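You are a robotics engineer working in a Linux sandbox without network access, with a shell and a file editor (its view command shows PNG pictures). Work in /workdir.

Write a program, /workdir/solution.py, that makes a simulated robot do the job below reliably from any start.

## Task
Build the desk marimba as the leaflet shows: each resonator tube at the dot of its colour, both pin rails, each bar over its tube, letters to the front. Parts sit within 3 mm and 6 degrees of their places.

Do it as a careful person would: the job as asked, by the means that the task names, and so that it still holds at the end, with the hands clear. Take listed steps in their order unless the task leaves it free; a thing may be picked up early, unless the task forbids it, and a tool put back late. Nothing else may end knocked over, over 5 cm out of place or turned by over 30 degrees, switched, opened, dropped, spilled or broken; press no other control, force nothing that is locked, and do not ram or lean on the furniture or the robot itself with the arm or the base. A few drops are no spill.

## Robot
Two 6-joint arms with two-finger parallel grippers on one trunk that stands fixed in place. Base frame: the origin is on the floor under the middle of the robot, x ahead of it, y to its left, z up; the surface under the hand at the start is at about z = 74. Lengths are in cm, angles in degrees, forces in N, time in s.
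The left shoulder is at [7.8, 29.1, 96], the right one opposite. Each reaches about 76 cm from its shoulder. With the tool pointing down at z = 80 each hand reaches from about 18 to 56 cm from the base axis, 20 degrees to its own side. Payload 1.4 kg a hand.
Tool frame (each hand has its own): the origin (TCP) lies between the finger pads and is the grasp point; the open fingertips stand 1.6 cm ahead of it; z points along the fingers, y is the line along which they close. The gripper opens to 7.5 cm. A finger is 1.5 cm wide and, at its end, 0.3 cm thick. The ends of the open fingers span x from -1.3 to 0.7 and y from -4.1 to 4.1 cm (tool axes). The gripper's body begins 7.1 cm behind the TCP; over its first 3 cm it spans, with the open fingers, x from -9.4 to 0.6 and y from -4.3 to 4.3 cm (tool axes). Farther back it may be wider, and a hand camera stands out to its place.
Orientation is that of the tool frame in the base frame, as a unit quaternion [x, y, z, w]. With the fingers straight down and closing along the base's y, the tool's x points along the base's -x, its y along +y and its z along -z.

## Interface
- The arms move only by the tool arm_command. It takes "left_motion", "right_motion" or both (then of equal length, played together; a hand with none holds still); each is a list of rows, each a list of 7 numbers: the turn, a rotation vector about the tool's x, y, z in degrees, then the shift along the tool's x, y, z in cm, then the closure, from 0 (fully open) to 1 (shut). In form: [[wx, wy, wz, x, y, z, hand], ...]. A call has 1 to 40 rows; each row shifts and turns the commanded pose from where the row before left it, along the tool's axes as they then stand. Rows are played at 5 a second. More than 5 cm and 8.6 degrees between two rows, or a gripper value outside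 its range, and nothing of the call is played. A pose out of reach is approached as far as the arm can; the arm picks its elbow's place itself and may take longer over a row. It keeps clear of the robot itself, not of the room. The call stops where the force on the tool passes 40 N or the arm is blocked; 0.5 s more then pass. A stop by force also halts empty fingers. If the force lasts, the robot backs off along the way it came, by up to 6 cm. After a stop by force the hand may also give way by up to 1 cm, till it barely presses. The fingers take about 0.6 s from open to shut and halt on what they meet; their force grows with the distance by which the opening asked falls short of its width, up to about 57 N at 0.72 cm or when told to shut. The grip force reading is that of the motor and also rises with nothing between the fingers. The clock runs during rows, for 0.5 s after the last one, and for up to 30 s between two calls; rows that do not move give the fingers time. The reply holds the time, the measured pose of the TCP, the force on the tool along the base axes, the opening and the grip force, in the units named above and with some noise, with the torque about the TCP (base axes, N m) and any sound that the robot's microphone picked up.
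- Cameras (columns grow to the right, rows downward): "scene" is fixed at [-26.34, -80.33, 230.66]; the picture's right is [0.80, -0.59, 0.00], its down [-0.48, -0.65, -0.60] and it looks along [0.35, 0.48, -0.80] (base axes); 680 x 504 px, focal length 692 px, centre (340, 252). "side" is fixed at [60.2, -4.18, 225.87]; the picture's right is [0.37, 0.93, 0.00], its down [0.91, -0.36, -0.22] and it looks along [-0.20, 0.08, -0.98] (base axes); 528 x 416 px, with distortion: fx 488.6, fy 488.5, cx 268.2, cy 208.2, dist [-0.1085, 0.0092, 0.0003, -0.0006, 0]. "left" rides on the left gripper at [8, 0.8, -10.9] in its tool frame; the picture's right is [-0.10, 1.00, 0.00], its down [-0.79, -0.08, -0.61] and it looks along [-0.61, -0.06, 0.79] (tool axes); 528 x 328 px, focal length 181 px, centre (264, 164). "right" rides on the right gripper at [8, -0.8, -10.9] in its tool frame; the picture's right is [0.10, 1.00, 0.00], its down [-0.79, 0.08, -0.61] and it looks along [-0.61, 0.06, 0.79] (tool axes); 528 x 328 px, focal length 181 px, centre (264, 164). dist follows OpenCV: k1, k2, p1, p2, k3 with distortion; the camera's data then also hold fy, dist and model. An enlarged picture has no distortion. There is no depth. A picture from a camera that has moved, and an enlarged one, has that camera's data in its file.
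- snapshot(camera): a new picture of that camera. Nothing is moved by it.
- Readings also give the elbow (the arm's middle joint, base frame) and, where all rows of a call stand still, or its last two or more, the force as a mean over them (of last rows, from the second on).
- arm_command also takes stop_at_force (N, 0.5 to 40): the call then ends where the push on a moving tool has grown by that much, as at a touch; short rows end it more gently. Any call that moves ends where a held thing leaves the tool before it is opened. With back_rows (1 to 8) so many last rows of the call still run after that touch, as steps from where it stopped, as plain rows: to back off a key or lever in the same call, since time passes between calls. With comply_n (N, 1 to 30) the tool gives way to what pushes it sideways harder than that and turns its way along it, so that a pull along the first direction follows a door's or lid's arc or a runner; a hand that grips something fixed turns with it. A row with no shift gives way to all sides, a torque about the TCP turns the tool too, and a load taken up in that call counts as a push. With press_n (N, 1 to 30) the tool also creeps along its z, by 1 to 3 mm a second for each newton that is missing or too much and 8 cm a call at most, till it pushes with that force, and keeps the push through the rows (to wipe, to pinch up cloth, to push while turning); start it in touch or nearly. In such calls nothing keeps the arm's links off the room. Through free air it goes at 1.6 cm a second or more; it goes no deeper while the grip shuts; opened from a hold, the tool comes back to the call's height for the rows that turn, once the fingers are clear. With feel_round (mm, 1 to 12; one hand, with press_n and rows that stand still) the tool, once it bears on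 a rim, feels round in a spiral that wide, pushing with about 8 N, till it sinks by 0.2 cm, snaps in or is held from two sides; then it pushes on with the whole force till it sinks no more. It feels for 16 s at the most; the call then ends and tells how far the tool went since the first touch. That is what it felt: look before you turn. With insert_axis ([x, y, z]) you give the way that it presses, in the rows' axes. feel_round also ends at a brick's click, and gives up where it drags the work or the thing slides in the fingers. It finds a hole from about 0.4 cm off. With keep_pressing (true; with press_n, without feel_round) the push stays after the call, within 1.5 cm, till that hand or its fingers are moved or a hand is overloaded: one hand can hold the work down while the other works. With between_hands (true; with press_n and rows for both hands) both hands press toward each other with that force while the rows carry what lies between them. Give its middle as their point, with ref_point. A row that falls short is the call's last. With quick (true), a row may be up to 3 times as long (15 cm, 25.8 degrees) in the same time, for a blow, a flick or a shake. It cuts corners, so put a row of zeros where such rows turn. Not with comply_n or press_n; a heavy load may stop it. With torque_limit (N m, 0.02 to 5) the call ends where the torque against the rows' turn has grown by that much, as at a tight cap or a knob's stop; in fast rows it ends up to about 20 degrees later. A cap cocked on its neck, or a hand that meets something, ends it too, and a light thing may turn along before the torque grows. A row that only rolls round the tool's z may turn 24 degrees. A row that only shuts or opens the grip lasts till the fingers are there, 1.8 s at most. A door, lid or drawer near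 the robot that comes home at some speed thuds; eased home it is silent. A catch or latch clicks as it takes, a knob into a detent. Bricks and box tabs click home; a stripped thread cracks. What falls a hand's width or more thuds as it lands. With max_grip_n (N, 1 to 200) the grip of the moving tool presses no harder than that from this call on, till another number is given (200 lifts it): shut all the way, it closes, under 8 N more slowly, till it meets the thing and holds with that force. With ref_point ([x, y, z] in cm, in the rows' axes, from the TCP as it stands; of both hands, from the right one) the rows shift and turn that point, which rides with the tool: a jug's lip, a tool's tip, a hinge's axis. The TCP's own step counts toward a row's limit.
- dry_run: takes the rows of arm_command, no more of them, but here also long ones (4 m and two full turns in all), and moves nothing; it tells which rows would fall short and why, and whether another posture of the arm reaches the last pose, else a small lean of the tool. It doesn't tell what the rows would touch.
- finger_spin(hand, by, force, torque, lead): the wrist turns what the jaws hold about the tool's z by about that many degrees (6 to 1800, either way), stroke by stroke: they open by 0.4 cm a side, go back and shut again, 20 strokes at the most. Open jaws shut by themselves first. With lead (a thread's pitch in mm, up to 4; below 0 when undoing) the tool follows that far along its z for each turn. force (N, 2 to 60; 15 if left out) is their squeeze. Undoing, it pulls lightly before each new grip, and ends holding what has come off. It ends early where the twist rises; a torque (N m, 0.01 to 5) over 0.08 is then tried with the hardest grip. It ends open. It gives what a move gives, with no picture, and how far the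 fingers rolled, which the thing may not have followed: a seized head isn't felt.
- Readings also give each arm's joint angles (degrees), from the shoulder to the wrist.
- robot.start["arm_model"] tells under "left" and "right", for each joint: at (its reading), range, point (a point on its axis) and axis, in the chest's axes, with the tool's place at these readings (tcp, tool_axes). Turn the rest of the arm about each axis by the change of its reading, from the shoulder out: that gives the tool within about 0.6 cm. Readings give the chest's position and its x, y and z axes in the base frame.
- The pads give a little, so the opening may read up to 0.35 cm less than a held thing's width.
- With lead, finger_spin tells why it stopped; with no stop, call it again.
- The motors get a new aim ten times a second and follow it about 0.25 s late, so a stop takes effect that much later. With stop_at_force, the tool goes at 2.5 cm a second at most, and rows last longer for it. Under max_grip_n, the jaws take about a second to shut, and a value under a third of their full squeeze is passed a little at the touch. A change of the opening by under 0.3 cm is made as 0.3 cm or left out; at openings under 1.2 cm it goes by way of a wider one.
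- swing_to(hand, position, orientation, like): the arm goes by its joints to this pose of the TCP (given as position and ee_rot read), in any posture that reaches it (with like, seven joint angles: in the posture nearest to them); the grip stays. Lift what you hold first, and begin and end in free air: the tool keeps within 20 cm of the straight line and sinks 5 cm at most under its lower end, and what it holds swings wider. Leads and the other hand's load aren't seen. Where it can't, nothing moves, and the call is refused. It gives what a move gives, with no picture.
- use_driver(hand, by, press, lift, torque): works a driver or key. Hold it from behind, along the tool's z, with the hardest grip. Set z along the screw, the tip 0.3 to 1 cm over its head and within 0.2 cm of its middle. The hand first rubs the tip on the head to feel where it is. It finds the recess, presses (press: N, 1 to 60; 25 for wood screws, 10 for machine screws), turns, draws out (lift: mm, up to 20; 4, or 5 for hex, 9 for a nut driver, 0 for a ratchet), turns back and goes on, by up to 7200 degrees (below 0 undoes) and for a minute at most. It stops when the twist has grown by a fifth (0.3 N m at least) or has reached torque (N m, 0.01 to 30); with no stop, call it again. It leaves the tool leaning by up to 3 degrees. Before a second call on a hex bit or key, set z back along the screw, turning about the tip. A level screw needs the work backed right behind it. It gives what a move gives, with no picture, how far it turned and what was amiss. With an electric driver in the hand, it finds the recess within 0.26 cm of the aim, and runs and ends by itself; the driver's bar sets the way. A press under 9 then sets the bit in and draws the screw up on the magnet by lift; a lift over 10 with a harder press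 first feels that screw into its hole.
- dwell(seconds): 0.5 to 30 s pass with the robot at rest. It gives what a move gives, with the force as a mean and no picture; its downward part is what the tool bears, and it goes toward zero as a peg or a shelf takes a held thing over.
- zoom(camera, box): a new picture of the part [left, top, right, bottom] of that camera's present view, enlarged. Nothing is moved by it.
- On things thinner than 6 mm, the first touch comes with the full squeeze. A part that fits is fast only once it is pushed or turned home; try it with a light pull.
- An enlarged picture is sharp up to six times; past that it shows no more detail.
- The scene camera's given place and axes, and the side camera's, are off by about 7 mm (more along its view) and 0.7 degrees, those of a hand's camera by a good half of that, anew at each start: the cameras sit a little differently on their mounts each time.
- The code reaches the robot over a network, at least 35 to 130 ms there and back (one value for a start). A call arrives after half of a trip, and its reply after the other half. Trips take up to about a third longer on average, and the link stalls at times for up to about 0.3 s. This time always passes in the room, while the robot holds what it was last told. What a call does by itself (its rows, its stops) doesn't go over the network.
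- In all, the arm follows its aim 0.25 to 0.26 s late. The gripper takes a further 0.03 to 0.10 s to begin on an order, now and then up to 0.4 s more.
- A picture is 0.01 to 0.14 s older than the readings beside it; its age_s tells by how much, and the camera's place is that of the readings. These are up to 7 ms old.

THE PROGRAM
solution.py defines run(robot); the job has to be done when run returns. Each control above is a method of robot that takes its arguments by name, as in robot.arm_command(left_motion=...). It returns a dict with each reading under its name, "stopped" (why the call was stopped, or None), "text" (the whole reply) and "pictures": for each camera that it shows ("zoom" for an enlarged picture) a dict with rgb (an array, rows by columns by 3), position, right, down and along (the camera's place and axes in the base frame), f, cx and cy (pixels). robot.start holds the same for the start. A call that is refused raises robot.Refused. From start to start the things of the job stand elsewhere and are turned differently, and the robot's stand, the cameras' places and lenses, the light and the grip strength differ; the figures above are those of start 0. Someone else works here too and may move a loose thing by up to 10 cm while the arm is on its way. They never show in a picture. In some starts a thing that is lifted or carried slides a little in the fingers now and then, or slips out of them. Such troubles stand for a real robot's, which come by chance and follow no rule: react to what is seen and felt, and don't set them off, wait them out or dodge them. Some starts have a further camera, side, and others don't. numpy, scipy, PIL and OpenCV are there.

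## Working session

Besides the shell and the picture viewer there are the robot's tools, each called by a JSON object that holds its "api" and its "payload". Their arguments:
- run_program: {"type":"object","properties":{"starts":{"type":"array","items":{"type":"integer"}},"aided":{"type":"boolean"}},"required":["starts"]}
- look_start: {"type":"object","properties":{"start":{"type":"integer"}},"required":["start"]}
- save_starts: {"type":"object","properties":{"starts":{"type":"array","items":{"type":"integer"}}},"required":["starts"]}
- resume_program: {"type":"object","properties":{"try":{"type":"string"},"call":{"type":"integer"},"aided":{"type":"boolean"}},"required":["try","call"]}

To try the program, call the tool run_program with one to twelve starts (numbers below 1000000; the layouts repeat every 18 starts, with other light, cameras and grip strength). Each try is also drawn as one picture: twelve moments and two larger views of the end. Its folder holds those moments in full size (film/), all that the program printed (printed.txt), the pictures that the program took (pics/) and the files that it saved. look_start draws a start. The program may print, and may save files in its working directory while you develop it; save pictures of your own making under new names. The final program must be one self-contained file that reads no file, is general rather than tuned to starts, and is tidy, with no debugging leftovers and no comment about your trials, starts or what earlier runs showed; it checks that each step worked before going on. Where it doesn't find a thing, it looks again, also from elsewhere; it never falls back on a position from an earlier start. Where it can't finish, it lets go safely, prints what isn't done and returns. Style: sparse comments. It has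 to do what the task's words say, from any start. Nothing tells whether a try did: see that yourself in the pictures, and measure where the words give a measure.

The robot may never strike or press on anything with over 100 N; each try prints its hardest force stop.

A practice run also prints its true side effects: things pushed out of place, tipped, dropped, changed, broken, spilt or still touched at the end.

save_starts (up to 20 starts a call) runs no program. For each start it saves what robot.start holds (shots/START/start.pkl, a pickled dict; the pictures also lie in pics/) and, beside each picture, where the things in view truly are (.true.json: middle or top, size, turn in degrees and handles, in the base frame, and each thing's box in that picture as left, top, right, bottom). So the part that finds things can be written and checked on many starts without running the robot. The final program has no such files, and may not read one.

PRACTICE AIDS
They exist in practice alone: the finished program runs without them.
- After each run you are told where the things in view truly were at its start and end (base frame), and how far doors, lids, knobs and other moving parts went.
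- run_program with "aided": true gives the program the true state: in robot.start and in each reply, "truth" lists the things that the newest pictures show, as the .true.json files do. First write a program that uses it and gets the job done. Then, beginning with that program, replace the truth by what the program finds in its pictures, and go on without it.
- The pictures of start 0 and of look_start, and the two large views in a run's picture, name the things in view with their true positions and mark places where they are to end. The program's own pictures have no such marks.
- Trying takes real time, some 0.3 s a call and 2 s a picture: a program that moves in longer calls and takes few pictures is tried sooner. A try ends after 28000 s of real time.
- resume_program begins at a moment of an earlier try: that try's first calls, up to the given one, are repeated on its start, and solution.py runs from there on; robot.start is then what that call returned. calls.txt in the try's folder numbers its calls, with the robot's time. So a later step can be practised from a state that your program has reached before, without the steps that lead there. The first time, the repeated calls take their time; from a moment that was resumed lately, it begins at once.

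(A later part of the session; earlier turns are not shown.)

```bash
cd /workdir; cat src/e_*.py src/f_*.py
```

```text
# ---------------------------------------------------------------- driving an arm

# Parts of a hand camera's field: left, top, right, bottom.
WHOLE, MIDDLE, FINGERTIPS = (0, 0, 1, 1), (0.17, 0, 0.83, 0.66), (0.32, 0.28, 0.68, 0.64)
HALVES = (0, 0, 0.6, 0.6), (0.4, 0, 1, 0.6)


class Setback(Exception):
    """A step did not work out."""


class Arm:
    """One arm and its camera. Poses are true ones: the readings' tilt and height errors are learnt."""

    def __init__(self, robot, hand):
        self.robot, self.hand = robot, hand
        self.note(robot.start)
        picture = robot.start["pictures"].get(hand) or self.picture(WHOLE)
        self.size = picture["rgb"].shape[1::-1]
        axes = Rotation.from_matrix(np.transpose([picture[k] for k in ("right", "down", "along")]))
        self.mount = inverse(self.reading) @ rigid(axes.as_matrix(), picture["position"])
        self.white = np.percentile(picture["rgb"], 85, axis=(0, 1))
        self.home = rigid(pointing(0), (26, 38 * SIDE[hand], 98))
        self.opening, self.held, self.grip = FULL_GAP, None, None
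        self.postures, self.errors, self.weights = np.zeros((0, 6)), np.zeros((0, 3)), np.zeros((0, 3))

    def note(self, reply):
        rot = Rotation.from_quat(reply[f"{self.hand}_ee_rot"]).as_matrix()
        self.reading = rigid(rot, reply[f"{self.hand}_position"])
        self.gap = reply[f"{self.hand}_finger_gap"]
        self.force = np.array(reply[f"{self.hand}_ft_force"])

    def kinship(self, postures):
        return 1 + np.exp(-0.5 * (norm(postures[..., None, :] - self.postures) / 70) ** 2)

    def corrected(self, poses, sign=1):
        """True poses for readings or, with sign -1, the readings that give true poses."""
        q = joint_angles(self.hand, poses)
        error = sign * self.kinship(q) @ self.weights
        tilt = Rotation.from_rotvec(q[..., :1] * UP, degrees=True).apply(error * (1, 1, 0))
        poses = poses.copy()
        poses[..., :3, :3] = Rotation.from_rotvec(tilt, degrees=True).as_matrix() @ poses[..., :3, :3]
        poses[..., 2, 3] += error[..., 2]
        return poses

    def learn(self, change):
        """Takes in that the hand is truly tilted about x and y, and higher, by so much more."""
        q = joint_angles(self.hand, self.reading)
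        error = self.kinship(q) @ self.weights + turn(0, 0, -q[0]) @ change
        apart = norm(self.postures - q) > 8
        self.postures, self.errors = np.vstack([self.postures[apart], q]), np.vstack([self.errors[apart], error])
        noise = np.diag(np.r_[np.full(apart.sum(), 0.02), 1e-5])
        self.weights = np.linalg.solve(self.kinship(self.postures) + noise, self.errors)

    @property
    def pose(self):
        return self.corrected(self.reading)

    def margin(self, poses):
        """Both the true joints and their readings have to stay in range."""
        return np.minimum(reach_margin(self.hand, poses), reach_margin(self.hand, self.corrected(poses, -1)))

    def within_reach(self, pose, margin=2):
        """The pose, moved toward or away from the arm's base as little as is needed to reach it."""
        out = unit((apply(pose, WRIST) - ARM_BASE[self.hand]) * (1, 1, 0))
        shifts = np.arange(-25, 25, 0.25)
        poses = np.array([shifted(pose, s * out) for s in shifts])
        return poses[np.argmax(np.minimum(self.margin(poses), margin) - 0.01 * np.abs(shifts))]

    def play(self, steps, rest=1, **options):
        closure = 1 - self.opening / FULL_GAP
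        steps = np.diff(np.cumsum([np.zeros(6), *steps, *np.zeros((rest, 6))], 0).round(2), axis=0)
        rows = [[*step, float(closure)] for step in steps.round(2).tolist()]
        for first in range(0, len(rows), 40):
            reply = self.robot.arm_command(**{f"{self.hand}_motion": rows[first:first + 40]}, **options)
            self.note(reply)
            if self.held:
                self.held.pose = self.pose @ self.grip
                if self.gap < 0.6 * self.held.width:
                    part, self.held = self.held, None
                    raise Setback(f"the {part.name} slipped out")
            if reply["stopped"] and "stop_at_force" in options:
                return
            if reply["stopped"]:
                raise Setback(f"the {self.hand} arm was stopped: {reply['stopped']}")

    def follow(self, poses, pace=3.2, **options):
        steps, last = [], self.reading
        for pose in poses:
            start, aim = last, self.corrected(pose, -1)
            whole = inverse(start) @ aim
            count = 1 + int(max(norm(whole[:3, 3]), norm(turn_of(whole)) / 2.5) / pace)
            for i in range(count):
                reached = blend(start, aim, (i + 1) / count)
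                step, last = inverse(last) @ reached, reached
                steps.append([*turn_of(step), *step[:3, 3]])
        self.play(steps, **options)

    def settle(self, target, points, within, rounds=3):
        """Comes down to the target, always the same way so that friction acts alike, till the points are there."""
        start = run_up(self.hand, target)
        for _ in range(rounds):
            self.follow([start, start, target], 0.7)
            off = apply(self.pose, points) - apply(target, points)
            if norm(off * (1, 1, 0.4)).max() < within:
                break

    @property
    def outside(self):
        """Points on the hand and on what it holds, in the tool frame."""
        points = gripper(max(self.gap, self.opening))
        return np.vstack([points, apply(self.grip, self.held.shell)]) if self.held else points

    def over(self, pose, height, room=None):
        """A pose so much higher, within reach and, the higher the more, clear of the robot's base plate."""
        room = min(0.45 * height, 2.2) if room is None else room
        points = apply(raised(pose, height), self.outside)
        out = next((x for x in np.arange(0, 8, 0.25) if plate_room(points + (x, 0, 0)).min() >= room), 8)
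        return self.within_reach(shifted(pose, (out, 0, height)), min(2 * room - 2, 2))

    def travel(self, target, level):
        """Goes up until all is above the level, then across, to as near over the target as the arm gets."""
        def lack(pose):
            return max(0, level - apply(pose, self.outside)[:, 2].min())

        up = lack(self.pose)
        rise = [self.over(self.pose, height) for height in (*np.arange(3, up, 3), up)]
        end = self.over(target, lack(target), 2.2)
        across = [self.within_reach(raised(pose, lack(pose))) for pose in crossing(self.hand, rise[-1], end)]
        self.follow(rise[:-1] + across)
        log("travel", self.hand, show(end), "off", self.pose[:3, 3] - end[:3, 3], joint_angles(self.hand, self.reading).round())  #dbg
        if norm(self.pose[:3, 3] - end[:3, 3]) > 1:
            self.follow([end])
        if norm(self.pose[:3, 3] - end[:3, 3]) > 4:
            raise Setback(f"the {self.hand} arm fell short")

    def swing_home(self):
        aim = self.corrected(self.home, -1)
        self.note(self.robot.swing_to(hand=self.hand, position=aim[:3, 3].tolist(),
                                      orientation=Rotation.from_matrix(aim[:3, :3]).as_quat().tolist()))

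    def open_to(self, gap):
        self.opening, self.held = min(gap, FULL_GAP), None
        self.play([], rest=3)

    def shut(self, force=40):
        self.opening = 0.0
        self.play([], rest=6, max_grip_n=force)

    def picture(self, crop):
        if crop == WHOLE:
            return self.robot.snapshot(camera=self.hand)["pictures"][self.hand]
        corners = [round(share * side) for share, side in zip(crop, 2 * self.size)]
        return self.robot.zoom(camera=self.hand, box=corners)["pictures"]["zoom"]

    def look(self, *crops):
        """Views of the given parts of the camera's field."""
        tool = self.pose
        pad = grid((-0.15, 0.15), (-0.1, 0.1), (0.2,))
        hidden = [(finger(side, self.gap)[:, None] + pad).reshape(-1, 3) for side in (-1, 1)]
        hidden = [apply(tool, points) for points in hidden + [grid((-9.4, 1.5), (-4.8, 4.8), (-6.5, -12))]]
        return [View(self.picture(crop), tool @ self.mount, self.white, hidden) for crop in crops]

    def calibrate(self):
        """Finds the camera's white from the table and its place on the hand from the fingertips."""
        whites, brightest = [], 0
        for tilt, inward in ((30, 15), (-12, 15), (15, 7), (0, 0)):
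            place = self.home[:3, 3] + (tilt / 4, -SIDE[self.hand] * inward, 0)
            self.travel(rigid(pointing(0, tilt), place), TABLE + 18)
            view = self.look(WHOLE)[0]
            pixels = view.project(grid(np.arange(26, 52.0), SIDE[self.hand] * np.arange(10, 44.0), [TABLE]))
            colours = view.rgb[view.cells(pixels[view.sees(pixels)])] * self.white
            whites.append(np.median(colours[colours.sum(1) >= np.percentile(colours.sum(1), 60)], 0))
            close = self.picture(FINGERTIPS)
            brightest = np.maximum(brightest, cv2.GaussianBlur(close["rgb"], (0, 0), 1))
        self.white = np.median(whites, 0)
        view = View({**close, "rgb": brightest}, self.mount, self.white)
        cv2.imwrite(f"tips_{self.hand}.png", brightest[..., ::-1])  #dbg
        light = view.rgb.max(2)
        _, labels = cv2.connectedComponents((light < np.percentile(light, (8, 60)) @ (0.6, 0.4)).astype(np.uint8))
        lhs, rhs = np.zeros((3, 3)), np.zeros(3)
        for side, roots in zip((-1, 1), np.array_split(labels[-1], 2)):
            cells = np.argwhere(labels == np.bincount(roots[roots > 0], minlength=1).argmax())
            top = cells[cells[:, 0] < cells[:, 0].min() + 7]
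            ray = unit(view.rays(np.array([[top[:, 1].mean() + 0.5, top[:, 0].min()]]))[0])
            across = np.eye(3) - np.outer(ray, ray)
            lhs, rhs = lhs + across, rhs + across @ (0.5, side * (self.gap / 2 + 0.12), 1.5)
        place = np.linalg.lstsq(lhs, rhs, rcond=None)[0]
        log("mount", self.hand, self.gap, place - self.mount[:3, 3], self.white)  #dbg
        if norm(place - self.mount[:3, 3]) < 1.3:
            self.mount[:3, 3] = place


# ---------------------------------------------------------------- what is where

RESTING = [0, 1, 5]
DESK_WIDTH = 120.0
FAIR, GOOD = 0.62, 0.74
ROBOT = [box(BLACK, 0, 0, *2 * BASE_PLATE[1, :2], *BASE_PLATE[:, 2])], np.eye(4)


def clearance(solid, points):
    """Distance of points from a solid and from the space under it."""
    flat = np.abs(points[..., :2] - (solid.x, solid.y))
    side = norm(flat) - solid.half[0] if solid.round else norm(np.maximum(flat - solid.half, 0))
    return np.hypot(np.maximum(side, 0), np.maximum(points[..., 2] - solid.high, 0))


def off_table(pose):
    """Tilt about x and y, and height over the table."""
    return np.r_[np.degrees(np.cross(UP, pose[:3, 2]))[:2], pose[2, 3] - TABLE]


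def level_error(fits, pivot, doubt):
    """Tilt about the pivot and height by which things that stand on the table seem to be off it."""
    error = np.zeros(3)
    for slack in (30, 10, 3, 1, 1):
        lhs, rhs = np.diag(1 / np.square(doubt)), np.zeros(3)
        for found in fits:
            if lean(found.pose) < 15:
                x, y, _ = np.radians(found.pose[:3, 3] - pivot)
                rows = np.array([(1, 0, 0), (0, 1, 0), (y, -x, 1)])
                weight = np.linalg.inv(found.spread[np.ix_(RESTING, RESTING)] + np.diag((0.1, 0.1, 0.006)))
                off = off_table(found.pose) - rows @ error
                weight /= (1 + off @ weight @ off / (12 * slack ** 2)) ** 2
                lhs, rhs = lhs + rows.T @ weight @ rows, rhs + rows.T @ weight @ off_table(found.pose)
        error = np.linalg.solve(lhs, rhs)
    return error


def grounded(pose, spread, rest=np.eye(4)):
    """The likeliest pose at rest on the table, unless the thing plainly lies higher or otherwise."""
    base, lever = pose @ inverse(rest), np.eye(6)
    lever[3:, :3] = np.radians(np.cross(np.eye(3), (base - pose)[:3, 3])).T
    spread = lever @ spread @ lever.T
    off, doubt = off_table(base), spread[np.ix_(RESTING, RESTING)]
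    if lean(base) > 20 or off[2] > -0.3 and off @ np.linalg.solve(doubt + np.diag((2, 2, 0.05)), off) > 14:
        return pose
    change = -spread[:, RESTING] @ np.linalg.solve(doubt + np.diag((0.02, 0.02, 0.001)), off)
    return planar(*(base[:2, 3] + change[3:5]), TABLE, heading(base[:3, 0]) + change[2]) @ rest


def best_of(fits):
    return max(filter(None, fits), key=lambda found: found.quality * found.count ** 0.15, default=None)


def bare_ends(views, bar, pose):
    """For a bar that seems to lie face down: 1 if both ends are seen to be bare, -1 if one shows a dot, else 0."""
    bare = {}
    for view, side in itertools.product(views, (-1, 1)):
        dot, wood = (view.project(apply(pose, ring(0, side * (bar.high[1] - y), 0, 0.7, 10))) for y in (1.7, 4.2))
        if view.sees(dot).all() and view.sees(wood).all():
            dot, wood = (np.median(view.rgb[view.cells(pixels)], 0) for pixels in (dot, wood))
            bare[side] = norm(dot - wood) < 0.35 * norm(wood)
    return len(bare) // 2 if all(bare.values()) else -1


def streaks(views, tube, pose):
    """How streaky, like bare metal, the pictures are where the body of a tube seen from its side would be."""
    middles, shown = apply(pose, grid([0], [0], tube.entry - np.array([1, 1.35, 1.7]))), []
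    for view in views:
        across = unit(np.cross(pose[:3, 2], (view.pose - pose)[:3, 3]))
        pixels = view.project(middles[:, None] + np.outer(np.linspace(-1.8, 1.8, 13), across))
        (chroma, brightness), seen = shade(view.colours(pixels)), view.sees(pixels)
        grey = np.maximum(abs(chroma[:, 1:]), abs(chroma[:, :-1])) < 0.08
        shown.extend((grey * np.tanh(abs(np.diff(brightness)) / 0.15))[seen[:, 1:] & seen[:, :-1]])
    return (sum(shown) + 2) / (len(shown) + 8)


class Desk:
    """The map of the kit, kept up from the hands' pictures."""

    def __init__(self):
        self.frame = Frame()
        self.tubes, self.rails, self.bars = [*map(Tube, range(8))], [Rail(1), Rail(-1)], [*map(Bar, range(8))]
        self.parts = self.tubes + self.rails + self.bars
        self.area = self.wall = None

    def known(self, but=None):
        return [b for b in [self.frame, *self.parts] if b.pose is not None and b is not but]

    @property
    def ceiling(self):
        return TABLE + BOARD_TOP + PIN_TOP + (2 if any(rail.seated for rail in self.rails) else 1)

    def carried_by(self, body):
        return [part for part in self.parts if part.seated and body is self.frame]

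    def move(self, body, pose):
        body.pose = pose
        for part in self.carried_by(body):
            part.pose = pose @ part.seat

    def near_seat(self, part):
        return norm((self.frame.pose @ part.seat - part.pose)[:2, 3]) < 3

    def room(self, points, but=None):
        """Free distance round points, up to 4 cm."""
        room = np.minimum(plate_room(points), 4)
        for body in self.known(but):
            shell = apply(body.pose, body.shell)
            low, high = shell.min(0) - 4, shell.max(0) + 4
            near = (points[..., 0] > low[0]) & (points[..., 1] > low[1]) & (points < high).all(-1)
            local = apply(inverse(body.pose), points[near])
            if lean(body.pose) < 20:
                apart = np.min([clearance(s, local) for s in body.solids if s.high - s.low > 0.1], 0)
            else:
                apart = norm(local - np.clip(local, body.low, body.high))
            room[near] = np.minimum(room[near], apart)
        return room

    def refit(self, views, body, pose, loose, search):
        carried = self.carried_by(body)
        bodies = [(body.solids, np.eye(4), 0)]
        bodies += [(part.solids, part.seat, 0 if part in self.rails else 0.1) for part in carried]
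        others = [(other.solids, other.pose) for other in self.known(body) if other not in carried]
        found = fit(views, bodies, pose, loose, [*others, ROBOT], search)
        note_fit(views, body, [b[:2] for b in bodies], others, found)  #dbg
        return found

    def examine(self, views, body, guess, loose, search):
        """The body's fit near the guess, or None if it is not there."""
        found = self.refit(views, body, guess, loose, search)
        doubtful = body in self.rails or body is self.frame and not (found.quality > GOOD and found.hues > 0)
        # Pins and holes fit just as well a station farther on; only the ends and the colours tell.
        for step in (-PITCH, PITCH) if doubtful and found.quality > 0.3 else ():
            for _ in STATIONS:
                other = self.refit(views, body, found.pose @ planar(step, 0, 0), loose, 0.4)
                if other.score < found.score + 6 + 0.01 * found.count:
                    break
                found = other
        to_eye = unit((views[0].pose - found.pose)[:3, 3])
        if body in self.tubes and 45 < lean(found.pose) < 135 and abs(found.pose[:3, 2] @ to_eye) < 0.4:
            flipped = found.pose @ rigid(turn(180, 0, 0), (2 * body.entry + COLLAR) * UP)
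            if streaks(views, body, flipped) > 1.3 * streaks(views, body, found.pose):
                found = self.refit(views, body, flipped, loose, 0.4)
        if body in self.bars and lean(found.pose) > 90:
            found = found._replace(hues=bare_ends(views, body, found.pose) if found.quality > GOOD else -1)
        for twin in self.known(body) if body in self.rails or lean(found.pose) > 90 else ():
            middle = apply(inverse(found.pose), twin.centre)
            if type(twin) is type(body) and norm(middle - np.clip(middle, body.low, body.high)) < 0.4:
                return None
        return found if found.quality > FAIR and found.count >= body.least_edges and found.hues >= 0 else None

    def track(self, views, body):
        """The body's fit near where it was."""
        fits = []
        for yaw, search in ((0, 1.4), (5, 1.4), (-5, 1.4), (0, 2.8)):
            guess = turned(body.pose, turn(0, 0, yaw), views[0].pose[:3, 3])
            fits += filter(None, [self.examine(views, body, guess, (4, 4, 5, 1.5, 1.5, 1), search)])
            if fits and fits[-1].quality > GOOD:
                break
        return max(fits, key=lambda found: found.quality, default=None)

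    def detect(self, views, body, fallen=False):
        """The body's best fit anywhere in view; a fallen one may lie on its side or on the frame."""
        def on_desk(points):
            if fallen:
                near = (points[:, 2] < TABLE + PLATE_TOP + 0.4) | (self.room(points - 2 * UP, body) < 4)
            else:
                near = body.pose is None or norm(points - body.centre) < 15 + norm(body.high)
            return near & (points[:, 0] > 10) & (points[:, 0] < 75) & (norm(points - views[0].pose[:3, 3]) < 62)

        lies = [lie for lie in body.lies if fallen or not lie.then]
        heights = (0, PLATE_TOP + 0.5, BOARD_TOP + PIN_TOP - 1) if fallen else (0,)
        guesses = [pose for lie, height in itertools.product(lies, heights) for pose in candidates(
            views[0], body.solids, raised(lie.rest, TABLE + height), lie.key, on_desk, 6 if lie.then else 3)]
        for bar in [part for part in self.carried_by(body) if isinstance(part, Bar)][::3]:
            guesses += [pose @ inverse(bar.seat) for pose in candidates(
                views[0], bar.solids, planar(0, 0, TABLE + bar.seat[2, 3]), bar.lies[0].key, on_desk, 1)]
        loose = (15, 15, 15, 2, 2, 2) if fallen else (4, 4, 5, 2, 2, 1.5)
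        fits = [self.examine(views, body, guess, loose, 0.9) for guess in guesses]
        fits = [found for found in fits if found and found.score > 0.7 * body.least_edges and (found.hues or body in self.rails)
                and np.trace(found.spread[3:5, 3:5]) < 1 and found.pose[2, 3] > TABLE - 3]
        return best_of(fits)

    def recover(self, views, part):
        """The best fit of a part that may have fallen."""
        kept = self.track(views, part) if part.pose is not None else None
        return best_of([kept, self.detect(views, part), self.detect(views, part, fallen=True)])

    def sits(self, views, part):
        """Whether the part is in its seat, in views that the frame was just fitted to; None if it is hidden."""
        seat = self.frame.pose @ part.seat
        found = self.refit(views, part, seat, (1, 1, 0.3, 0.05, 0.05, 0.3), 0.5)
        marks = part.feet + part.solids[0].high * UP
        off = apply(found.pose, marks) - apply(seat, marks)
        log("  sits", part.name, "%.2f/%d" % (found.quality, found.count), found.hues, *off)  #dbg
        if 0 < found.count < part.least_edges:
            return None
        return bool(found.quality > 0.55 and norm(off).max() < 0.3)

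    def observe(self, arm, views, wanted=(), fallen=False):
        """Updates the wanted bodies and those near the hand, levels the arm by them, returns those seen."""
        tcp = arm.pose[:3, 3]
        near = {}
        for body in self.known(arm.held):
            shell = apply(body.pose, body.shell)
            if not body.seated and views[0].sees(views[0].project(shell)).mean() > 0.3:
                near[body] = norm(shell - tcp).min()
        reach = 20 + 0.6 * (tcp[2] - TABLE)
        bodies = [*wanted, *(body for body in sorted(near, key=near.get)[:6] if near[body] < reach)]
        bodies += [rail for rail in self.rails if rail in near and set(wanted) & set(self.rails)]
        fits = {}
        lost = [body for body in wanted if fallen and body is not self.frame]
        for body in sorted(dict.fromkeys(bodies), key=lambda body: body.pose is None or body in lost):
            if body in lost:
                found = self.recover(views, body)
            else:
                found = body.pose is not None and self.track(views, body) or self.detect(views, body)
            if found:
                fits[body] = found
                self.move(body, found.pose)
            else:  #dbg
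                log("   missed", body.name)  #dbg
        error = level_error(fits.values(), tcp, (1.5, 1.5, 0.5) if len(arm.postures) > 2 else (4, 4, 1))
        mend = raised(turned(np.eye(4), turn(-error[0], -error[1], 0), tcp), -error[2])
        if fits:
            arm.learn(-error)
        for view in views:
            view.pose = arm.pose @ arm.mount
        if arm.held:
            arm.held.pose = arm.pose @ arm.grip
        log("  observe", arm.hand, "level", error, *(f"| {b.name} {f.quality:.2f}/{f.count} {off_table(mend @ f.pose)}" for b, f in fits.items()))  #dbg
        for body, found in fits.items():
            body.pose = mend @ found.pose
            body.find_lie()
            self.move(body, grounded(body.pose, found.spread, body.lie.rest))
        return list(fits)
```

```bash
cd /workdir; cat src/g_*.py src/h_*.py
```

```text
# ---------------------------------------------------------------- choosing grasps

EXTRA_STOP = 5.0


def elbow_room(desk, part, tools, gap):
    """The hand's least clearance in each pose, as a multiple of how far off it may be there."""
    local = gripper(gap)
    points = carry(tools, local)
    table = 3 * (points[..., 2] - TABLE) - 0.6 * np.maximum(norm(local) - 3, 0)
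    room = np.min([desk.room(points, part), table, desk.wall - 1 - points[..., 1]], 0)
    wrist = desk.wall - 9.5 - carry(tools, [WRIST])[:, 0, 1]
    plate = 0.3 + 1.5 * plate_room(carry(tools, gripper(FULL_GAP))).min(1)
    return np.min([(room / (0.1 + 0.06 * norm(local - PAD))).min(1), wrist, plate], 0)


def strain(desk, arm, part, tools, rise):
    """How hard it is for the arm to come down to each tool pose from rise above it; inf if it can't."""
    shape, tools = tools.shape[:-2], tools.reshape(-1, 4, 4)
    cost = np.full(len(tools), np.inf)
    index = np.flatnonzero((reach_margin(arm.hand, tools) > -10) & (SIDE[arm.hand] * tools[:, 1, 3] > -22))
    for chunk in np.array_split(index, 1 + len(index) // 1500) if len(index) else ():
        low = tools[chunk]
        margin = np.minimum(arm.margin(low), arm.margin(planar(0, 0, rise) @ low) + 2)
        chunk, low, margin = chunk[margin > 0], low[margin > 0], margin[margin > 0]
        room = elbow_room(desk, part, tools[chunk], part.width + 0.2)
        cost[chunk] = (6 * np.maximum(1 - margin / 15, 0) ** 2 + 7 * np.maximum(1 - room / 3, 0) ** 2
                       + np.where(room > 0.3, 0, np.where(room > 0, 15, np.inf))
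                       + 2 * (sight_room(planar(0, 0, 2) @ low, low[:, :3, 3] - 3 * UP) < 0.8)
                       + (norm(joint_angles(arm.hand, low)[:, 4:]) / 130) ** 2)
    return cost.reshape(shape)


def free_places(desk, part, rest, headings, most):
    """Poses among the kit in which the part can be put down to be taken anew, and their costs."""
    low, high = desk.area.min(0), desk.area.max(0)
    spots = [p for p in grid(np.arange(22, desk.frame.pose[0, 3], 3.5), np.arange(low[1], high[1], 6), [TABLE])
             if cv2.pointPolygonTest(desk.area, tuple(p[:2]), True) > 1]
    poses = np.array([planar(*spot, yaw) for spot in spots for yaw in headings]) @ rest
    points = carry(poses, part.shell[apply(rest, part.shell)[:, 2] < 0.5])
    room = np.min([desk.room(points, part), (high + 3 - points[..., :2]).min(-1),
                   (points[..., :2] - (BASE_PLATE[1, 0], low[1] - 3)).min(-1)], (0, 2))
    cost = 4 * (1 - room / 4) ** 2 + norm(poses[:, :2, 3] - (desk.frame.pose[:2, 3] - (18, 0))) / 25
    free = np.flatnonzero(room > 0.9)
    best = free[np.argsort(cost[free])[:most]]
    return poses[best], cost[best]


def tipped(part, lie, angle):
    """The part's pose, from its pose at rest, when it is tipped over one of its lower edges."""
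    rot = turn(angle, 0, 0)
    return turned(np.eye(4), rot, part.shell[np.argmin(part.shell @ (lie.rest[2, :3] @ rot))])


def lowering(part, tip, grasp):
    """Tool poses about a righted part, from touching down to letting go.

    A part that touches down steeply is laid flat over its lower edge while it swivels in the fingers.
    """
    first = tipped(part, part.lie.then, tip) @ grasp
    last, poses = rigid(pointing(heading(first[:3, 1]) - 90, 25)), [first]
    for share in np.linspace(0, 1, 13)[1:] if abs(tip) > 45 else ():
        rot = blend(first, last, share)[:3, :3]
        hold = apply(tipped(part, part.lie.then, tip * (1 - 0.98 * share)) @ grasp, PAD)
        poses.append(rigid(rot, hold - rot @ PAD))
    return np.array(poses)


Goal = namedtuple("Goal", "pose final tip")


class Route:
    """The cheapest way of a part, by either hand and with up to two stops on the table.

    It ends in the part's seat or, if the part has fallen over, where it is righted.
    """

    def __init__(self, desk, arms, part):
        self.desk, self.arms, self.part, self.lie = desk, arms, part, part.lie

    def strains(self, poses):
        """By arm, pose, spin and grasp."""
        tools = (poses[:, None] @ self.lie.spins)[:, :, None] @ self.lie.grasps
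        return np.array([strain(self.desk, arm, self.part, tools, 3) for arm in self.arms])

    @cached_property
    def places_to_right(self):
        return free_places(self.desk, self.part, self.lie.then.rest, range(0, 360, 15), 1200)

    @property
    def ends(self):
        if self.lie.then:
            return self.places_to_right
        return self.desk.frame.pose @ self.part.seat @ self.lie.spins, np.zeros(len(self.lie.spins))

    def end_strains(self, arm, grasps, slack):
        """By tip, end and grasp."""
        desk, part, (ends, costs) = self.desk, self.part, self.ends
        if not self.lie.then:
            return strain(desk, arm, part, planar(0, 0, 0.5) @ ends[:, None] @ grasps, part.entry + slack)[None]
        table = np.zeros((len(self.lie.tips), len(ends), len(grasps)))
        for cost, tip in zip(table, self.lie.tips):
            for tools in np.stack([lowering(part, tip, grasp)[::4] for grasp in grasps], 1):
                live = np.isfinite(cost)
                cost[live] = np.maximum(cost[live], strain(desk, arm, part, (ends[:, None] @ tools)[live], 9))
            cost += costs[:, None] + abs(tip) / 10
        return table

    @cached_property
    def to_end(self):
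        """By arm and grasp."""
        return np.array([self.end_strains(arm, self.lie.grasps, 2).min((0, 1), initial=np.inf)
                         for arm in self.arms]) + self.lie.awkward

    @cached_property
    def stops(self):
        """The stops, the cost from each on, and by arm and grasp the cost by way of the best stop."""
        headings = range(0, 360 // len(self.lie.spins), 30)
        poses, cost = free_places(self.desk, self.part, self.lie.rest, headings, 40 + 15 * len(headings))
        there, rest = self.strains(poses).min(2), self.to_end
        for _ in range(2):
            onward = cost + EXTRA_STOP + (there + (self.lie.awkward + rest)[:, None]).min((0, 2))
            by_stop = (there + onward[:, None]).min(1, initial=np.inf)
            rest = np.minimum(self.to_end, by_stop)
        return poses, onward, by_stop

    def first_grasp(self, failed):
        """The arm, the part's pose in the spin that suits it, and the grasp; failed ones are shunned."""
        poses, grasps = self.part.pose @ self.lie.spins, self.lie.grasps
        here = self.strains(self.part.pose[None])[:, 0] + self.lie.awkward
        for arm, tool in failed:
            unlike = norm((poses[:, None] @ grasps - tool) @ np.r_[CAMERA_BLOCK, 1])
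            here[self.arms.index(arm)] += 4 * np.exp(-(unlike / 4) ** 2)
        total = here + self.to_end[:, None]
        if total.min() > here.min() + self.to_end.min() + EXTRA_STOP:
            total = np.minimum(total, here + self.stops[2][:, None])
        if not np.isfinite(total.min()):
            raise Setback(f"no way to take the {self.part.name} to its place")
        arm, spin, grasp = np.unravel_index(total.argmin(), total.shape)
        log("plan", self.part.name, self.part.lies.index(self.lie), HANDS[arm], show(poses[spin] @ grasps[grasp]), "total %.1f here %.1f end %.1f" % (total.min(), here[arm, spin, grasp], self.to_end[arm, grasp]))  #dbg
        return self.arms[arm], poses[spin], grasps[grasp]

    def best_stop(self, arm):
        """The best stop for the part as the arm now holds it, if any, and the cost by way of it."""
        stops = self.stops[0][:, None] @ self.lie.spins
        cost = strain(self.desk, arm, self.part, stops @ inverse(arm.grip), 3) + self.stops[1].clip(0, 99)[:, None]
        if not np.isfinite(cost).any():
            return None, np.inf
        return stops[np.unravel_index(cost.argmin(), cost.shape)], cost.min()

    def goal(self, arm):
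        """Where the arm best takes the part as it now holds it."""
        grasp = inverse(arm.grip)
        unlike = norm((self.lie.grasps - grasp) @ np.r_[CAMERA_BLOCK, 1]) + norm((self.lie.grasps - grasp)[:, :3, 3])
        direct = self.end_strains(arm, grasp[None], 1)[..., 0] + self.lie.awkward[unlike.argmin()] - 2
        log("destination direct %.1f best %.1f" % (direct.min(), self.to_end.min()))  #dbg
        if direct.min() > self.to_end.min() + EXTRA_STOP:
            stop, cost = self.best_stop(arm)
            if cost < direct.min():
                return Goal(stop, False, 0)
        if not np.isfinite(direct.min()):
            raise Setback(f"the {self.part.name} cannot be taken anywhere as it is held")
        tip, end = np.unravel_index(direct.argmin(), direct.shape)
        return Goal(self.ends[0][end], True, self.lie.tips[tip] if self.lie.then else 0)
# ---------------------------------------------------------------- the job

# Places to look from, for the left hand: x, y, z, yaw and tilt.
LOOKOUTS = [(26, 38, 98, 0, 0), (26, 12, 98, 0, 0), (41, 37, 97, 0, 8), (30, 22, 94, -80, 10),
            (24, 36, 95, 0, -12), (40, 14, 97, -20, 12), (36, 30, 96, 50, 10), (48, 30, 94, -15, 15)]
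SWIVEL_GRIP = 6


def close_ups(part):
    return HALVES if isinstance(part, Rail) else [MIDDLE]


class Job:
    def __init__(self, robot):
        self.desk = Desk()
        self.arms = [Arm(robot, hand) for hand in HANDS]
        self.mishaps = (Setback, robot.Refused, np.linalg.LinAlgError)
        self.tried, self.source = set(), None

    def park(self, arm):
        if norm(arm.pose[:3, 3] - arm.home[:3, 3]) > 3:
            try:
                arm.travel(arm.home, self.desk.ceiling)
            except Setback:
                if arm.pose[2, 3] < self.desk.ceiling:
                    raise
                arm.swing_home()

    def go_over(self, arm, target):
        for other in self.arms:
            if other is not arm:
                self.park(other)
        arm.travel(target, self.desk.ceiling)

    def search(self, wanted, fallen=False, least=0):
        """Looks from one place after another until all the wanted bodies are seen; returns the others."""
        places = [(arm, rigid(pointing(SIDE[arm.hand] * yaw, tilt), (x, SIDE[arm.hand] * y, z)))
                  for x, y, z, yaw, tilt in LOOKOUTS for arm in self.arms if not arm.held]
        if wanted[0].pose is not None:
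            places.sort(key=lambda place: norm(apply(place[1], (-6, 0, 20))[:2] - wanted[0].centre[:2]))
        for count, (arm, place) in enumerate(places):
            if not wanted and count >= least:
                break
            try:
                self.go_over(arm, place)
            except Setback as setback:
                print(f"While looking round: {setback}")
                self.park(arm)
            if arm.opening < FULL_GAP:
                arm.open_to(FULL_GAP)
            seen = self.desk.observe(arm, arm.look(WHOLE, *HALVES), wanted, fallen)
            wanted = [body for body in wanted if body not in seen]
        return wanted

    def survey(self):
        desk = self.desk
        for arm in self.arms:
            arm.calibrate()
        if desk.frame in self.search([desk.frame, *desk.parts], least=6):
            raise Setback("the frame was not found")
        corners = np.vstack([apply(body.pose, body.shell) for body in desk.known()])
        desk.area = cv2.convexHull(corners[:, :2].astype(np.float32))[:, 0]
        desk.wall = desk.frame.pose[1, 3] + DESK_WIDTH / 2
        log_map(self)  #dbg

    def sees(self, arm, body, crop=WHOLE):
        """Looks for the body from where the hand is, and once more in more detail if need be."""
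        return any(body in self.desk.observe(arm, arm.look(*crops), [body]) for crops in ([crop], [WHOLE, MIDDLE]))

    def opening_for(self, part, tool):
        """The widest opening that leaves the fingers as much room outside as inside."""
        for extra in (2.4, 1.8, 1.3, 0.9, 0.6):
            if self.desk.room(apply(tool, gripper(part.width + extra)), part).min() > 0.4 * extra:
                return part.width + extra
        return part.width + 0.35

    def vantage(self, arm, part, tool, height):
        """A pose over the tool pose or, if the robot's base plate hides the part from there, farther out."""
        over = arm.over(tool, height)
        poses = np.array([shifted(over, (out, 0, 0)) for out in np.arange(0, 14, 0.1)])
        first = np.argmax(np.minimum(sight_room(poses, tool[:3, 3] - 3 * UP), 0.8))
        pose = poses[first]
        while first and self.desk.room(apply(pose, arm.outside), part).min() < min(0.03 * first, 0.7):
            pose = raised(pose, 0.3)
        return arm.within_reach(pose, 0) if first else over

    def pick(self, arm, part, grasp):
        """Takes the part; returns False if it lies so differently that the grasp must be chosen anew."""
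        desk, planned = self.desk, part.pose @ grasp
        self.go_over(arm, self.vantage(arm, part, planned, 8))
        for crop, height in ((WHOLE, 4.0), (WHOLE, 1.7), *3 * [(MIDDLE, 1.7)]):
            if not self.sees(arm, part, crop):
                raise Setback(f"the {part.name} is not where it was")
            poses = part.pose @ part.lie.spins
            part.pose = poses[np.argmax((poses @ grasp)[:, :3, 1] @ planned[:3, 1])]
            target = part.pose @ grasp
            change = inverse(planned) @ target
            off = (self.vantage(arm, part, target, 1.7) - arm.pose)[:3, 3]
            log("  pick", height, "off", off, turn_of(inverse(arm.pose) @ target), "change", change[:3, 3], turn_of(change))  #dbg
            if (norm(change[:3, 3]) > 3.5 or norm(turn_of(change)) > 12
                    or not np.isfinite(strain(desk, arm, part, target, 1.5))):
                return False
            above = (arm.pose - target)[2, 3]
            heights = np.linspace(above, height, 2 + int(above / 4))
            if norm(off * (1, 1, 0.4)) < 0.35:
                break
            arm.opening = max(self.opening_for(part, target), part.width + 0.8)
            arm.follow([self.vantage(arm, part, target, h) for h in heights], 2.5)
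        if norm((target - arm.pose)[:2, 3]) > 0.4:
            arm.follow([arm.over(target, h) for h in heights], 1.2)
        if norm((arm.over(target, 1.7) - arm.pose)[:3, 3]) > 1.2:
            raise Setback(f"the hand did not get over the {part.name}")
        arm.follow([arm.over(target, 1.4), target], 1)
        if abs(arm.pose[2, 3] - target[2, 3]) > 0.1:
            arm.follow([target], 1)
        log("  at", (target - arm.pose)[:3, 3], arm.force)  #dbg
        if norm((target - arm.pose)[:3, 3]) > 0.7:
            raise Setback(f"the fingers did not get round the {part.name}")
        arm.shut()
        log("  gap", arm.gap, arm.force)  #dbg
        if not -0.8 < arm.gap - part.width < 0.6:
            raise Setback(f"the fingers missed the {part.name}")
        arm.held, arm.grip, self.source = part, inverse(arm.pose) @ part.pose, part.pose
        arm.grip[1, 3] = inverse(grasp)[1, 3]
        self.lift(arm)
        return True

    def lift(self, arm):
        """Draws the held part out from under the robot's plate if need be, lifts it and sees how it is held."""
        part, start = arm.held, arm.pose
        top = arm.over(start, 3)
        arm.follow([raised(top, -2.8), top] if top[0, 3] > start[0, 3] + 0.2 else [top], 1.5)
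        if sight_room(arm.pose, arm.pose[:3, 3] - 3 * UP) < 0.8:
            arm.travel(arm.pose, self.desk.ceiling)
        for search in (0.6, 1.2):
            if self.check_grip(arm, arm.look(*close_ups(part)), (6, 3, 2, 0.15, 0.4, 0.4), search):
                return
        raise Setback(f"the {part.name} is not held as it should be")

    def check_grip(self, arm, views, loose, search):
        part = arm.held
        found = self.desk.refit(views, part, arm.pose @ arm.grip, loose, search)
        d = inverse(arm.pose @ arm.grip) @ found.pose  #dbg
        log("   grip %.2f/%d" % (found.quality, found.count), turn_of(d), d[:3, 3])  #dbg
        if found.quality > 0.5:
            part.pose, arm.grip = found.pose, inverse(arm.pose) @ found.pose
        return found.quality > 0.5

    def release(self, arm):
        part = arm.held
        arm.open_to(self.opening_for(part, arm.pose))
        arm.follow([raised(arm.pose, 2), arm.over(arm.pose, 5)], 1.5)

    def put_down(self, arm, rest, tip=0):
        """Sets the held part on the table, tipped at first by so much; returns whether it is seen there."""
        def way():
            return rest @ (lowering(part, tip, inverse(arm.grip)) if tip else [inverse(arm.grip)])

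        part = arm.held
        self.go_over(arm, way()[0])
        for height in (2.0, 0.0):
            views = arm.look(WHOLE)
            self.desk.observe(arm, views)
            guard = {} if self.check_grip(arm, views, (6, 2, 2, 0.1, 0.5, 0.5), 0.8) else {"stop_at_force": 15}
            first, *onward = way()
            down = [arm.over(first, h) for h in np.linspace((arm.pose - first)[2, 3], height, 3)]
            if onward and not height:
                arm.shut(SWIVEL_GRIP)
                down += onward
            arm.follow(down, 0.8 + height, **guard)
        log("  put", show(part.pose), arm.force)  #dbg
        self.release(arm)
        part.pose = rest
        return part in self.desk.observe(arm, arm.look(WHOLE), [part])

    def offsets(self, arm, seat):
        """Looks; returns how far each foot of the held part is from its seat, in the frame's axes."""
        desk, part = self.desk, arm.held
        views = arm.look(*close_ups(part))
        if not (self.check_grip(arm, views, (2, 0.5, 0.5, 0.04, 0.2, 0.2), 0.4)
                or self.check_grip(arm, views, (12, 2, 2, 0.1, 1, 1), 1.4)):
            raise Setback(f"the {part.name} has shifted in the fingers")
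        found = desk.refit(views, desk.frame, desk.frame.pose, (1, 1, 1, 0.3, 0.3, 0.3), 0.5)
        if found.quality < GOOD:
            found = desk.track(views, desk.frame) or desk.detect(views, desk.frame) or found
        if found.quality < 0.55:
            raise Setback("the frame is out of sight")
        desk.move(desk.frame, found.pose)
        off = apply(inverse(found.pose) @ part.pose, part.feet) - apply(seat, part.feet)
        log("  offsets %.2f/%d" % (found.quality, found.count), *(off - part.entry * UP), turn_of(inverse(seat) @ inverse(found.pose) @ part.pose), arm.force)  #dbg
        return off

    def insert(self, arm, goal):
        """Lowers the held part into its seat by sight; where it meets something, it lifts and aims anew."""
        desk, part = self.desk, arm.held
        seat = inverse(desk.frame.pose) @ goal
        self.go_over(arm, raised(goal, part.entry + 3) @ inverse(arm.grip))
        if not self.sees(arm, desk.frame):
            raise Setback("the frame is not where it was")

        nudges = [np.zeros(2), np.zeros(2), *ring(0, 0, 0, 1.3 * part.play, 4)[[0, 2, 1, 3], :2]]
        aim, height, waits, free = part.entry + 1.3, np.inf, 0, arm.force[2]
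        for _ in range(50):
            target = desk.frame.pose @ shifted(seat, (*nudges[0], aim)) @ inverse(arm.grip)
            if arm.margin(target) < -2:
                raise Setback(f"the place of the {part.name} is out of reach")
            if aim > part.entry:
                arm.settle(target, apply(arm.grip, part.feet), 0.8 * part.play if aim < part.entry + 0.5 else 0.5)
            else:
                arm.follow([target], 0.7)
            off = self.offsets(arm, seat)
            last, height, push = height, off[:, 2].max(), arm.force[2] - free
            blocked = aim < part.entry and (push > 9 or height > aim + 0.45 and (push > 4 or height > last - 0.3))
            if height < (min(1.6, part.entry - 0.8) if blocked else 0.35):
                return self.release(arm)
            if blocked:
                log("  BLOCKED")  #dbg
                arm.follow([arm.within_reach(raised(arm.pose, 1.0 + height - aim), -2)], 1.2)
                aim, waits = height + 0.35 if height < part.entry - 1 else part.entry + 0.3, 0
                if len(nudges) == 1:
                    break
                nudges.pop(0)
            elif aim > part.entry and waits < 4 and (height > part.entry + 0.7
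                                                     or norm(off[:, :2] - nudges[0]).max() > part.play):
                aim, waits = part.entry + 0.3, waits + 1
            else:
                aim = max(0.1, height - (1.0 if height > part.entry - 0.6 else 1.6))
        raise Setback(f"the {part.name} does not go in")

    def inspect(self, arm, parts, *crops):
        """Sees which of the parts sit in their places."""
        views = arm.look(*crops)
        found = self.desk.track(views, self.desk.frame) or self.desk.detect(views, self.desk.frame)
        if found:
            self.desk.move(self.desk.frame, found.pose)
            for part in parts:
                sits = self.desk.sits(views, part)
                part.seated = part.seated if sits is None else sits
            self.desk.move(self.desk.frame, grounded(found.pose, found.spread))

    def review(self, parts):
        """Inspects the parts from in front of the whole frame."""
        frame = self.desk.frame.pose
        arm = self.arms[int(frame[1, 3] < 0)]
        yaw = wrap(2 * heading(frame[:3, 1])) / 2
        self.go_over(arm, rigid(pointing(yaw, 16), frame[:3, 3] + turn(0, 0, yaw) @ (-7, 0, 25)))
        arm.open_to(FULL_GAP)
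        self.inspect(arm, parts, WHOLE, *HALVES)

    def withdraw(self, arm):
        """Ends a failed step with the hand empty and clear."""
        for attempt in range(4):
            try:
                if arm.held and attempt < 3:
                    arm.travel(arm.pose, self.desk.ceiling)
                    stop = None if attempt else Route(self.desk, self.arms, arm.held).best_stop(arm)[0]
                    self.put_down(arm, self.source if stop is None else stop)
                elif arm.opening == 0:
                    arm.open_to(arm.gap + 0.8)
                return arm.travel(arm.pose, self.desk.ceiling)
            except self.mishaps as mishap:
                print(f"While letting go: {mishap}")

    def fit_part(self, part):
        failed, lost = [], part.pose is None or part in self.tried
        self.tried.add(part)
        for _ in range(16):
            arm = None
            try:
                if lost and part.pose is not None and self.desk.near_seat(part):
                    self.review([part])
                if part.seated or len(failed) > 4 or lost and self.search([part], fallen=True):
                    return
                lost = False
                route = Route(self.desk, self.arms, part)
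                arm, part.pose, grasp = route.first_grasp(failed)
                tool = part.pose @ grasp
                if not self.pick(arm, part, grasp):
                    continue
                goal = route.goal(arm)
                if goal.final and not part.lie.then:
                    self.insert(arm, goal.pose)
                    self.inspect(arm, [part], *close_ups(part))
                    lost = not part.seated
                else:
                    lost = not self.put_down(arm, goal.pose, goal.tip) or goal.final
            except self.mishaps as mishap:
                print(f"{part.name}: {mishap}")
                lost = True
                if not arm:
                    return
                failed.append((arm, tool))
                self.withdraw(arm)

    def build(self):
        self.survey()
        desk = self.desk
        rails = sorted(desk.rails, key=lambda rail: -(desk.frame.pose @ rail.seat)[0, 3])
        if all(rail.pose is not None for rail in rails):
            rails[0].pose, rails[1].pose = sorted((rail.pose for rail in rails), key=lambda pose: -pose[0, 3])
        for step in (desk.tubes, rails, desk.bars):
            if step[0].name.split()[1] not in KINDS: continue  #dbg
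            for _ in range(3):
                for part in step:
                    if not part.seated:
                        log("=====", part.name)  #dbg
                        self.fit_part(part)
                        log("=====", part.name, "seated" if part.seated else "FAILED")  #dbg
                self.review([part for part in step if part.seated])
                if all(part.seated for part in step):
                    break
                if GO_ON: break  #dbg
            else:
                raise Setback("a step of the leaflet could not be finished")

    def finish(self):
        for arm in sorted(self.arms, key=lambda arm: not arm.held):
            try:
                if arm.opening == 0:
                    self.withdraw(arm)
                self.park(arm)
            except Exception as error:
                print(f"The {arm.hand} hand is not parked: {error}")


def run(robot):
    job = Job(robot)
    try:
        job.build()
    except Exception as error:
        print(f"Stopped: {error}")
        log(traceback.format_exc())  #dbg
    job.finish()
    undone = [part.name for part in job.desk.parts if not part.seated]
    print("Not in place: " + ", ".join(undone) if undone else "The marimba is built.")
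```

```bash
cd /workdir; ls runs | tail -15; cat dev/lg; cat dev/debug.py; cat dev/final.py; cat dev/ed.py; for s in 18 19 21 22 24 25 26 27 28 29 30 34; do dev/lg 18_$s 0 2000 150 'mount'; done
```

```text
017_start6
017_start7
017_start8
018_start18
018_start19
018_start21
018_start22
018_start24
018_start25
018_start26
018_start27
018_start28
018_start29
018_start30
018_start34
#!/bin/bash
# lg RUN_START from to [width] [pattern]
n=$(printf %03d ${1%_*}); awk -v a=$2 -v b=$3 '$1>=a && $1<=b' /workdir/runs/${n}_start${1#*_}/log.txt | grep -E "${5:-.}" | sed -E 's/^ *([0-9]+) +[0-9]+s +/\1 /; s/ +/ /g; s/\[ /[/g; s/ \]/]/g; s/([[ -])0\./\1./g' | cut -c1-${4:-150}


# ================= development only
import pickle, time, traceback, builtins
np.set_printoptions(precision=2, suppress=True, linewidth=250)
_T0 = time.time(); _LOG = None; _REC = None; FITS = []; GO_ON = False; MAX_CALLS = 1400
def log(*a):
    if _LOG: builtins.print("%4d %4.0fs" % (len(_REC.rec), time.time() - _T0), *a, file=_LOG, flush=True)
def print(*a):
    log("!!", *a); builtins.print(*(str(x)[:90] if 'Traceback' not in str(x) and 'File' not in str(x) else x for x in a))
def show(p):
    R = p[:3, :3] @ DOWNWARD if p[2, 2] < -.3 else p[:3, :3]
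    y, r, t = Rotation.from_matrix(R).as_euler("ZXY", degrees=True)
    return "(%.1f %.1f %.1f y%.0f t%.0f r%.0f)" % (*p[:3, 3], y, -t, r)
def log_map(job):
    log("map", *(f"{b.name} {show(b.pose)};" for b in job.desk.known()))
def note_fit(views, body, bodies, others, found):
    FITS.append(dict(call=len(_REC.rec), name=body.name, views=[(v.number, v.pose, v.white, v.hidden) for v in views],
                     bodies=[(_KEY(s), p) for s, p in bodies], others=[(_KEY(s), p) for s, p in others], pose=found.pose, q=found.quality, n=found.count))
def _KEY(s): return (len(s), int(s[0].material), int(s[1].material))
_view_init = View.__init__
def _vi(self, picture, pose, white, hidden=()):
    _view_init(self, picture, pose, white, hidden); self.number = picture.get("number"); self.white = white
    self.hidden = [cv2.convexHull(np.clip(self.project(c), -1e4, 1e4).astype(np.int32)) for c in hidden]
View.__init__ = _vi
class Recorder:
    def __init__(s, robot):
        s.r = robot; s.start = robot.start; s.Refused = robot.Refused; s.rec = []; s.npic = 0
    def __getattr__(s, name):
        def f(**k):
            if len(s.rec) > MAX_CALLS: raise KeyboardInterrupt
            r = getattr(s.r, name)(**k)
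            keep = {a: b for a, b in r.items() if a != "pictures"}; keep["pictures"] = {}
            for c, p in (r.get("pictures") or {}).items():
                p["number"] = s.npic; s.npic += 1; keep["pictures"][c] = {a: b for a, b in p.items() if a != "rgb"}
            s.rec.append((name, k, keep))
            for line in r["text"].splitlines():
                if any(w in line.lower() for w in ("sound", "heard", "thud", "short", "stopped", "leant", "struck")): log("TEXT", line[:250])
            return r
        return f
_run = run
def run(robot):
    global _LOG, _REC
    _LOG = open("log.txt", "w"); _REC = Recorder(robot)
    try:
        _run(_REC)
    except KeyboardInterrupt:
        print("CUT")
    except Exception:
        print(traceback.format_exc()[-700:])
    finally:
        pickle.dump((robot.start, _REC.rec), open("rec.pkl", "wb")); pickle.dump(FITS, open("fits.pkl", "wb"))
        log("cpu", time.process_time())
"""true offsets of the parts from their seats at the end of aided runs"""
import sys,pickle,glob; sys.path[:0]=['/workdir','/workdir/dev']
from solution import *
from drops import same
import builtins; print=builtins.print
D=Desk(); T=[];B=[];RL=[]
for d in sorted(glob.glob(f'/workdir/runs/{int(sys.argv[1]):03d}_start*')):
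    st,rec=pickle.load(open(d+'/rec.pkl','rb')); last={}
    for _,_,r in rec:
        tr=r.get('truth') or []
        for t in tr:
            if 'frame' in t['name']: last['frame']=t
            for p in D.tubes+D.bars:
                if same(p.name,t): last[p.name]=t
        rl=[t for t in tr if 'rail' in t['name']]
        if len(rl)==2: last['rails']=rl
    P=np.array([last[p.name]['centre'] for p in D.tubes+D.bars[:7]]); a=heading(np.polyfit(np.r_[STATIONS,STATIONS[:7]],P,1)[0])
    F=inverse(planar(*last['frame']['centre'][:2],TABLE,a)); o=apply(F,P)-[apply(p.seat,(p.low+p.high)/2) for p in D.tubes+D.bars[:7]]
    T+=list(o[:8]); B+=list(o[8:])
    print(d[-2:],'tube %.2f bar %.2f'%(norm(o[:8]).max(),norm(o[8:]).max()),'tilts',max(last[p.name]['tilt'] for p in D.tubes+D.bars[:7]))
for X in (T,B): X=np.array(X); print(X.mean(0),X.std(0),X.min(0),X.max(0))
def sub(f,*pairs):
    import glob
    f=glob.glob('/workdir/src/'+f+'_*.py')[0] if len(f)==1 else f
    s=open(f).read()
    for a,b in zip(pairs[::2],pairs[1::2]):
        if isinstance(a,tuple):
            i=s.index(a[0]); j=s.index(a[1],i) if a[1] else len(s); s=s[:i]+(b[:-len(a[1])] if a[1] and b.endswith(a[1]) else b)+s[j:]
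        else:
            assert a in s,a; s=s.replace(a,b)
    open(f,'w').write(s)
12 mount left 7.5 [-.07 -.2 .16] [185.5 183. 159.]
24 mount right 7.5 [.05 .06 -.23] [224.25 215.5 190.]
12 mount left 7.51 [-.66 -.23 .6] [187.25 182.5 162.]
24 mount right 7.51 [-.18 .03 .] [179. 178.25 167.]
12 mount left 7.5 [.16 -.27 .63] [169.5 166. 150.75]
24 mount right 7.5 [-.28 .1 -.18] [249. 245.5 239.]
12 mount left 7.5 [-. -.27 -.27] [226.5 222. 205.]
24 mount right 7.5 [-.09 .2 -.29] [203.5 212.5 208.]
12 mount left 7.51 [-.32 .09 .69] [183.5 176. 156.5]
24 mount right 7.51 [.46 .04 .09] [198.75 191.5 171.75]
12 mount left 7.5 [-.93 -.11 .63] [136.5 131.5 117.]
24 mount right 7.5 [-.13 .16 -.03] [153.5 148. 131.5]
12 mount left 7.5 [-.19 -.49 .12] [194. 190.5 174.]
24 mount right 7.5 [-1.42 .44 .77] [240. 215. 188.5]
12 mount left 7.5 [-.65 .02 .31] [165.75 171.5 155.5]
24 mount right 7.5 [-. -.42 .28] [173.5 173. 160.]
12 mount left 7.51 [.11 -.23 -.23] [220. 221. 211.]
24 mount right 7.51 [-.44 .18 .1] [191. 188.5 181.5]
12 mount left 7.49 [.13 .11 .26] [193.5 214. 202.5]
24 mount right 7.49 [-.64 -.24 .4] [193. 191.5 176.]
12 mount left 7.5 [.2 .03 -.2] [171.5 163.25 144.]
24 mount right 7.5 [-.29 -.55 1.22] [206.5 202.5 185.5]
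12 mount left 7.51 [.04 .56 .09] [196. 184.5 150.]
24 mount right 7.51 [.2 .36 -.5] [242. 234.5 207.5]
```

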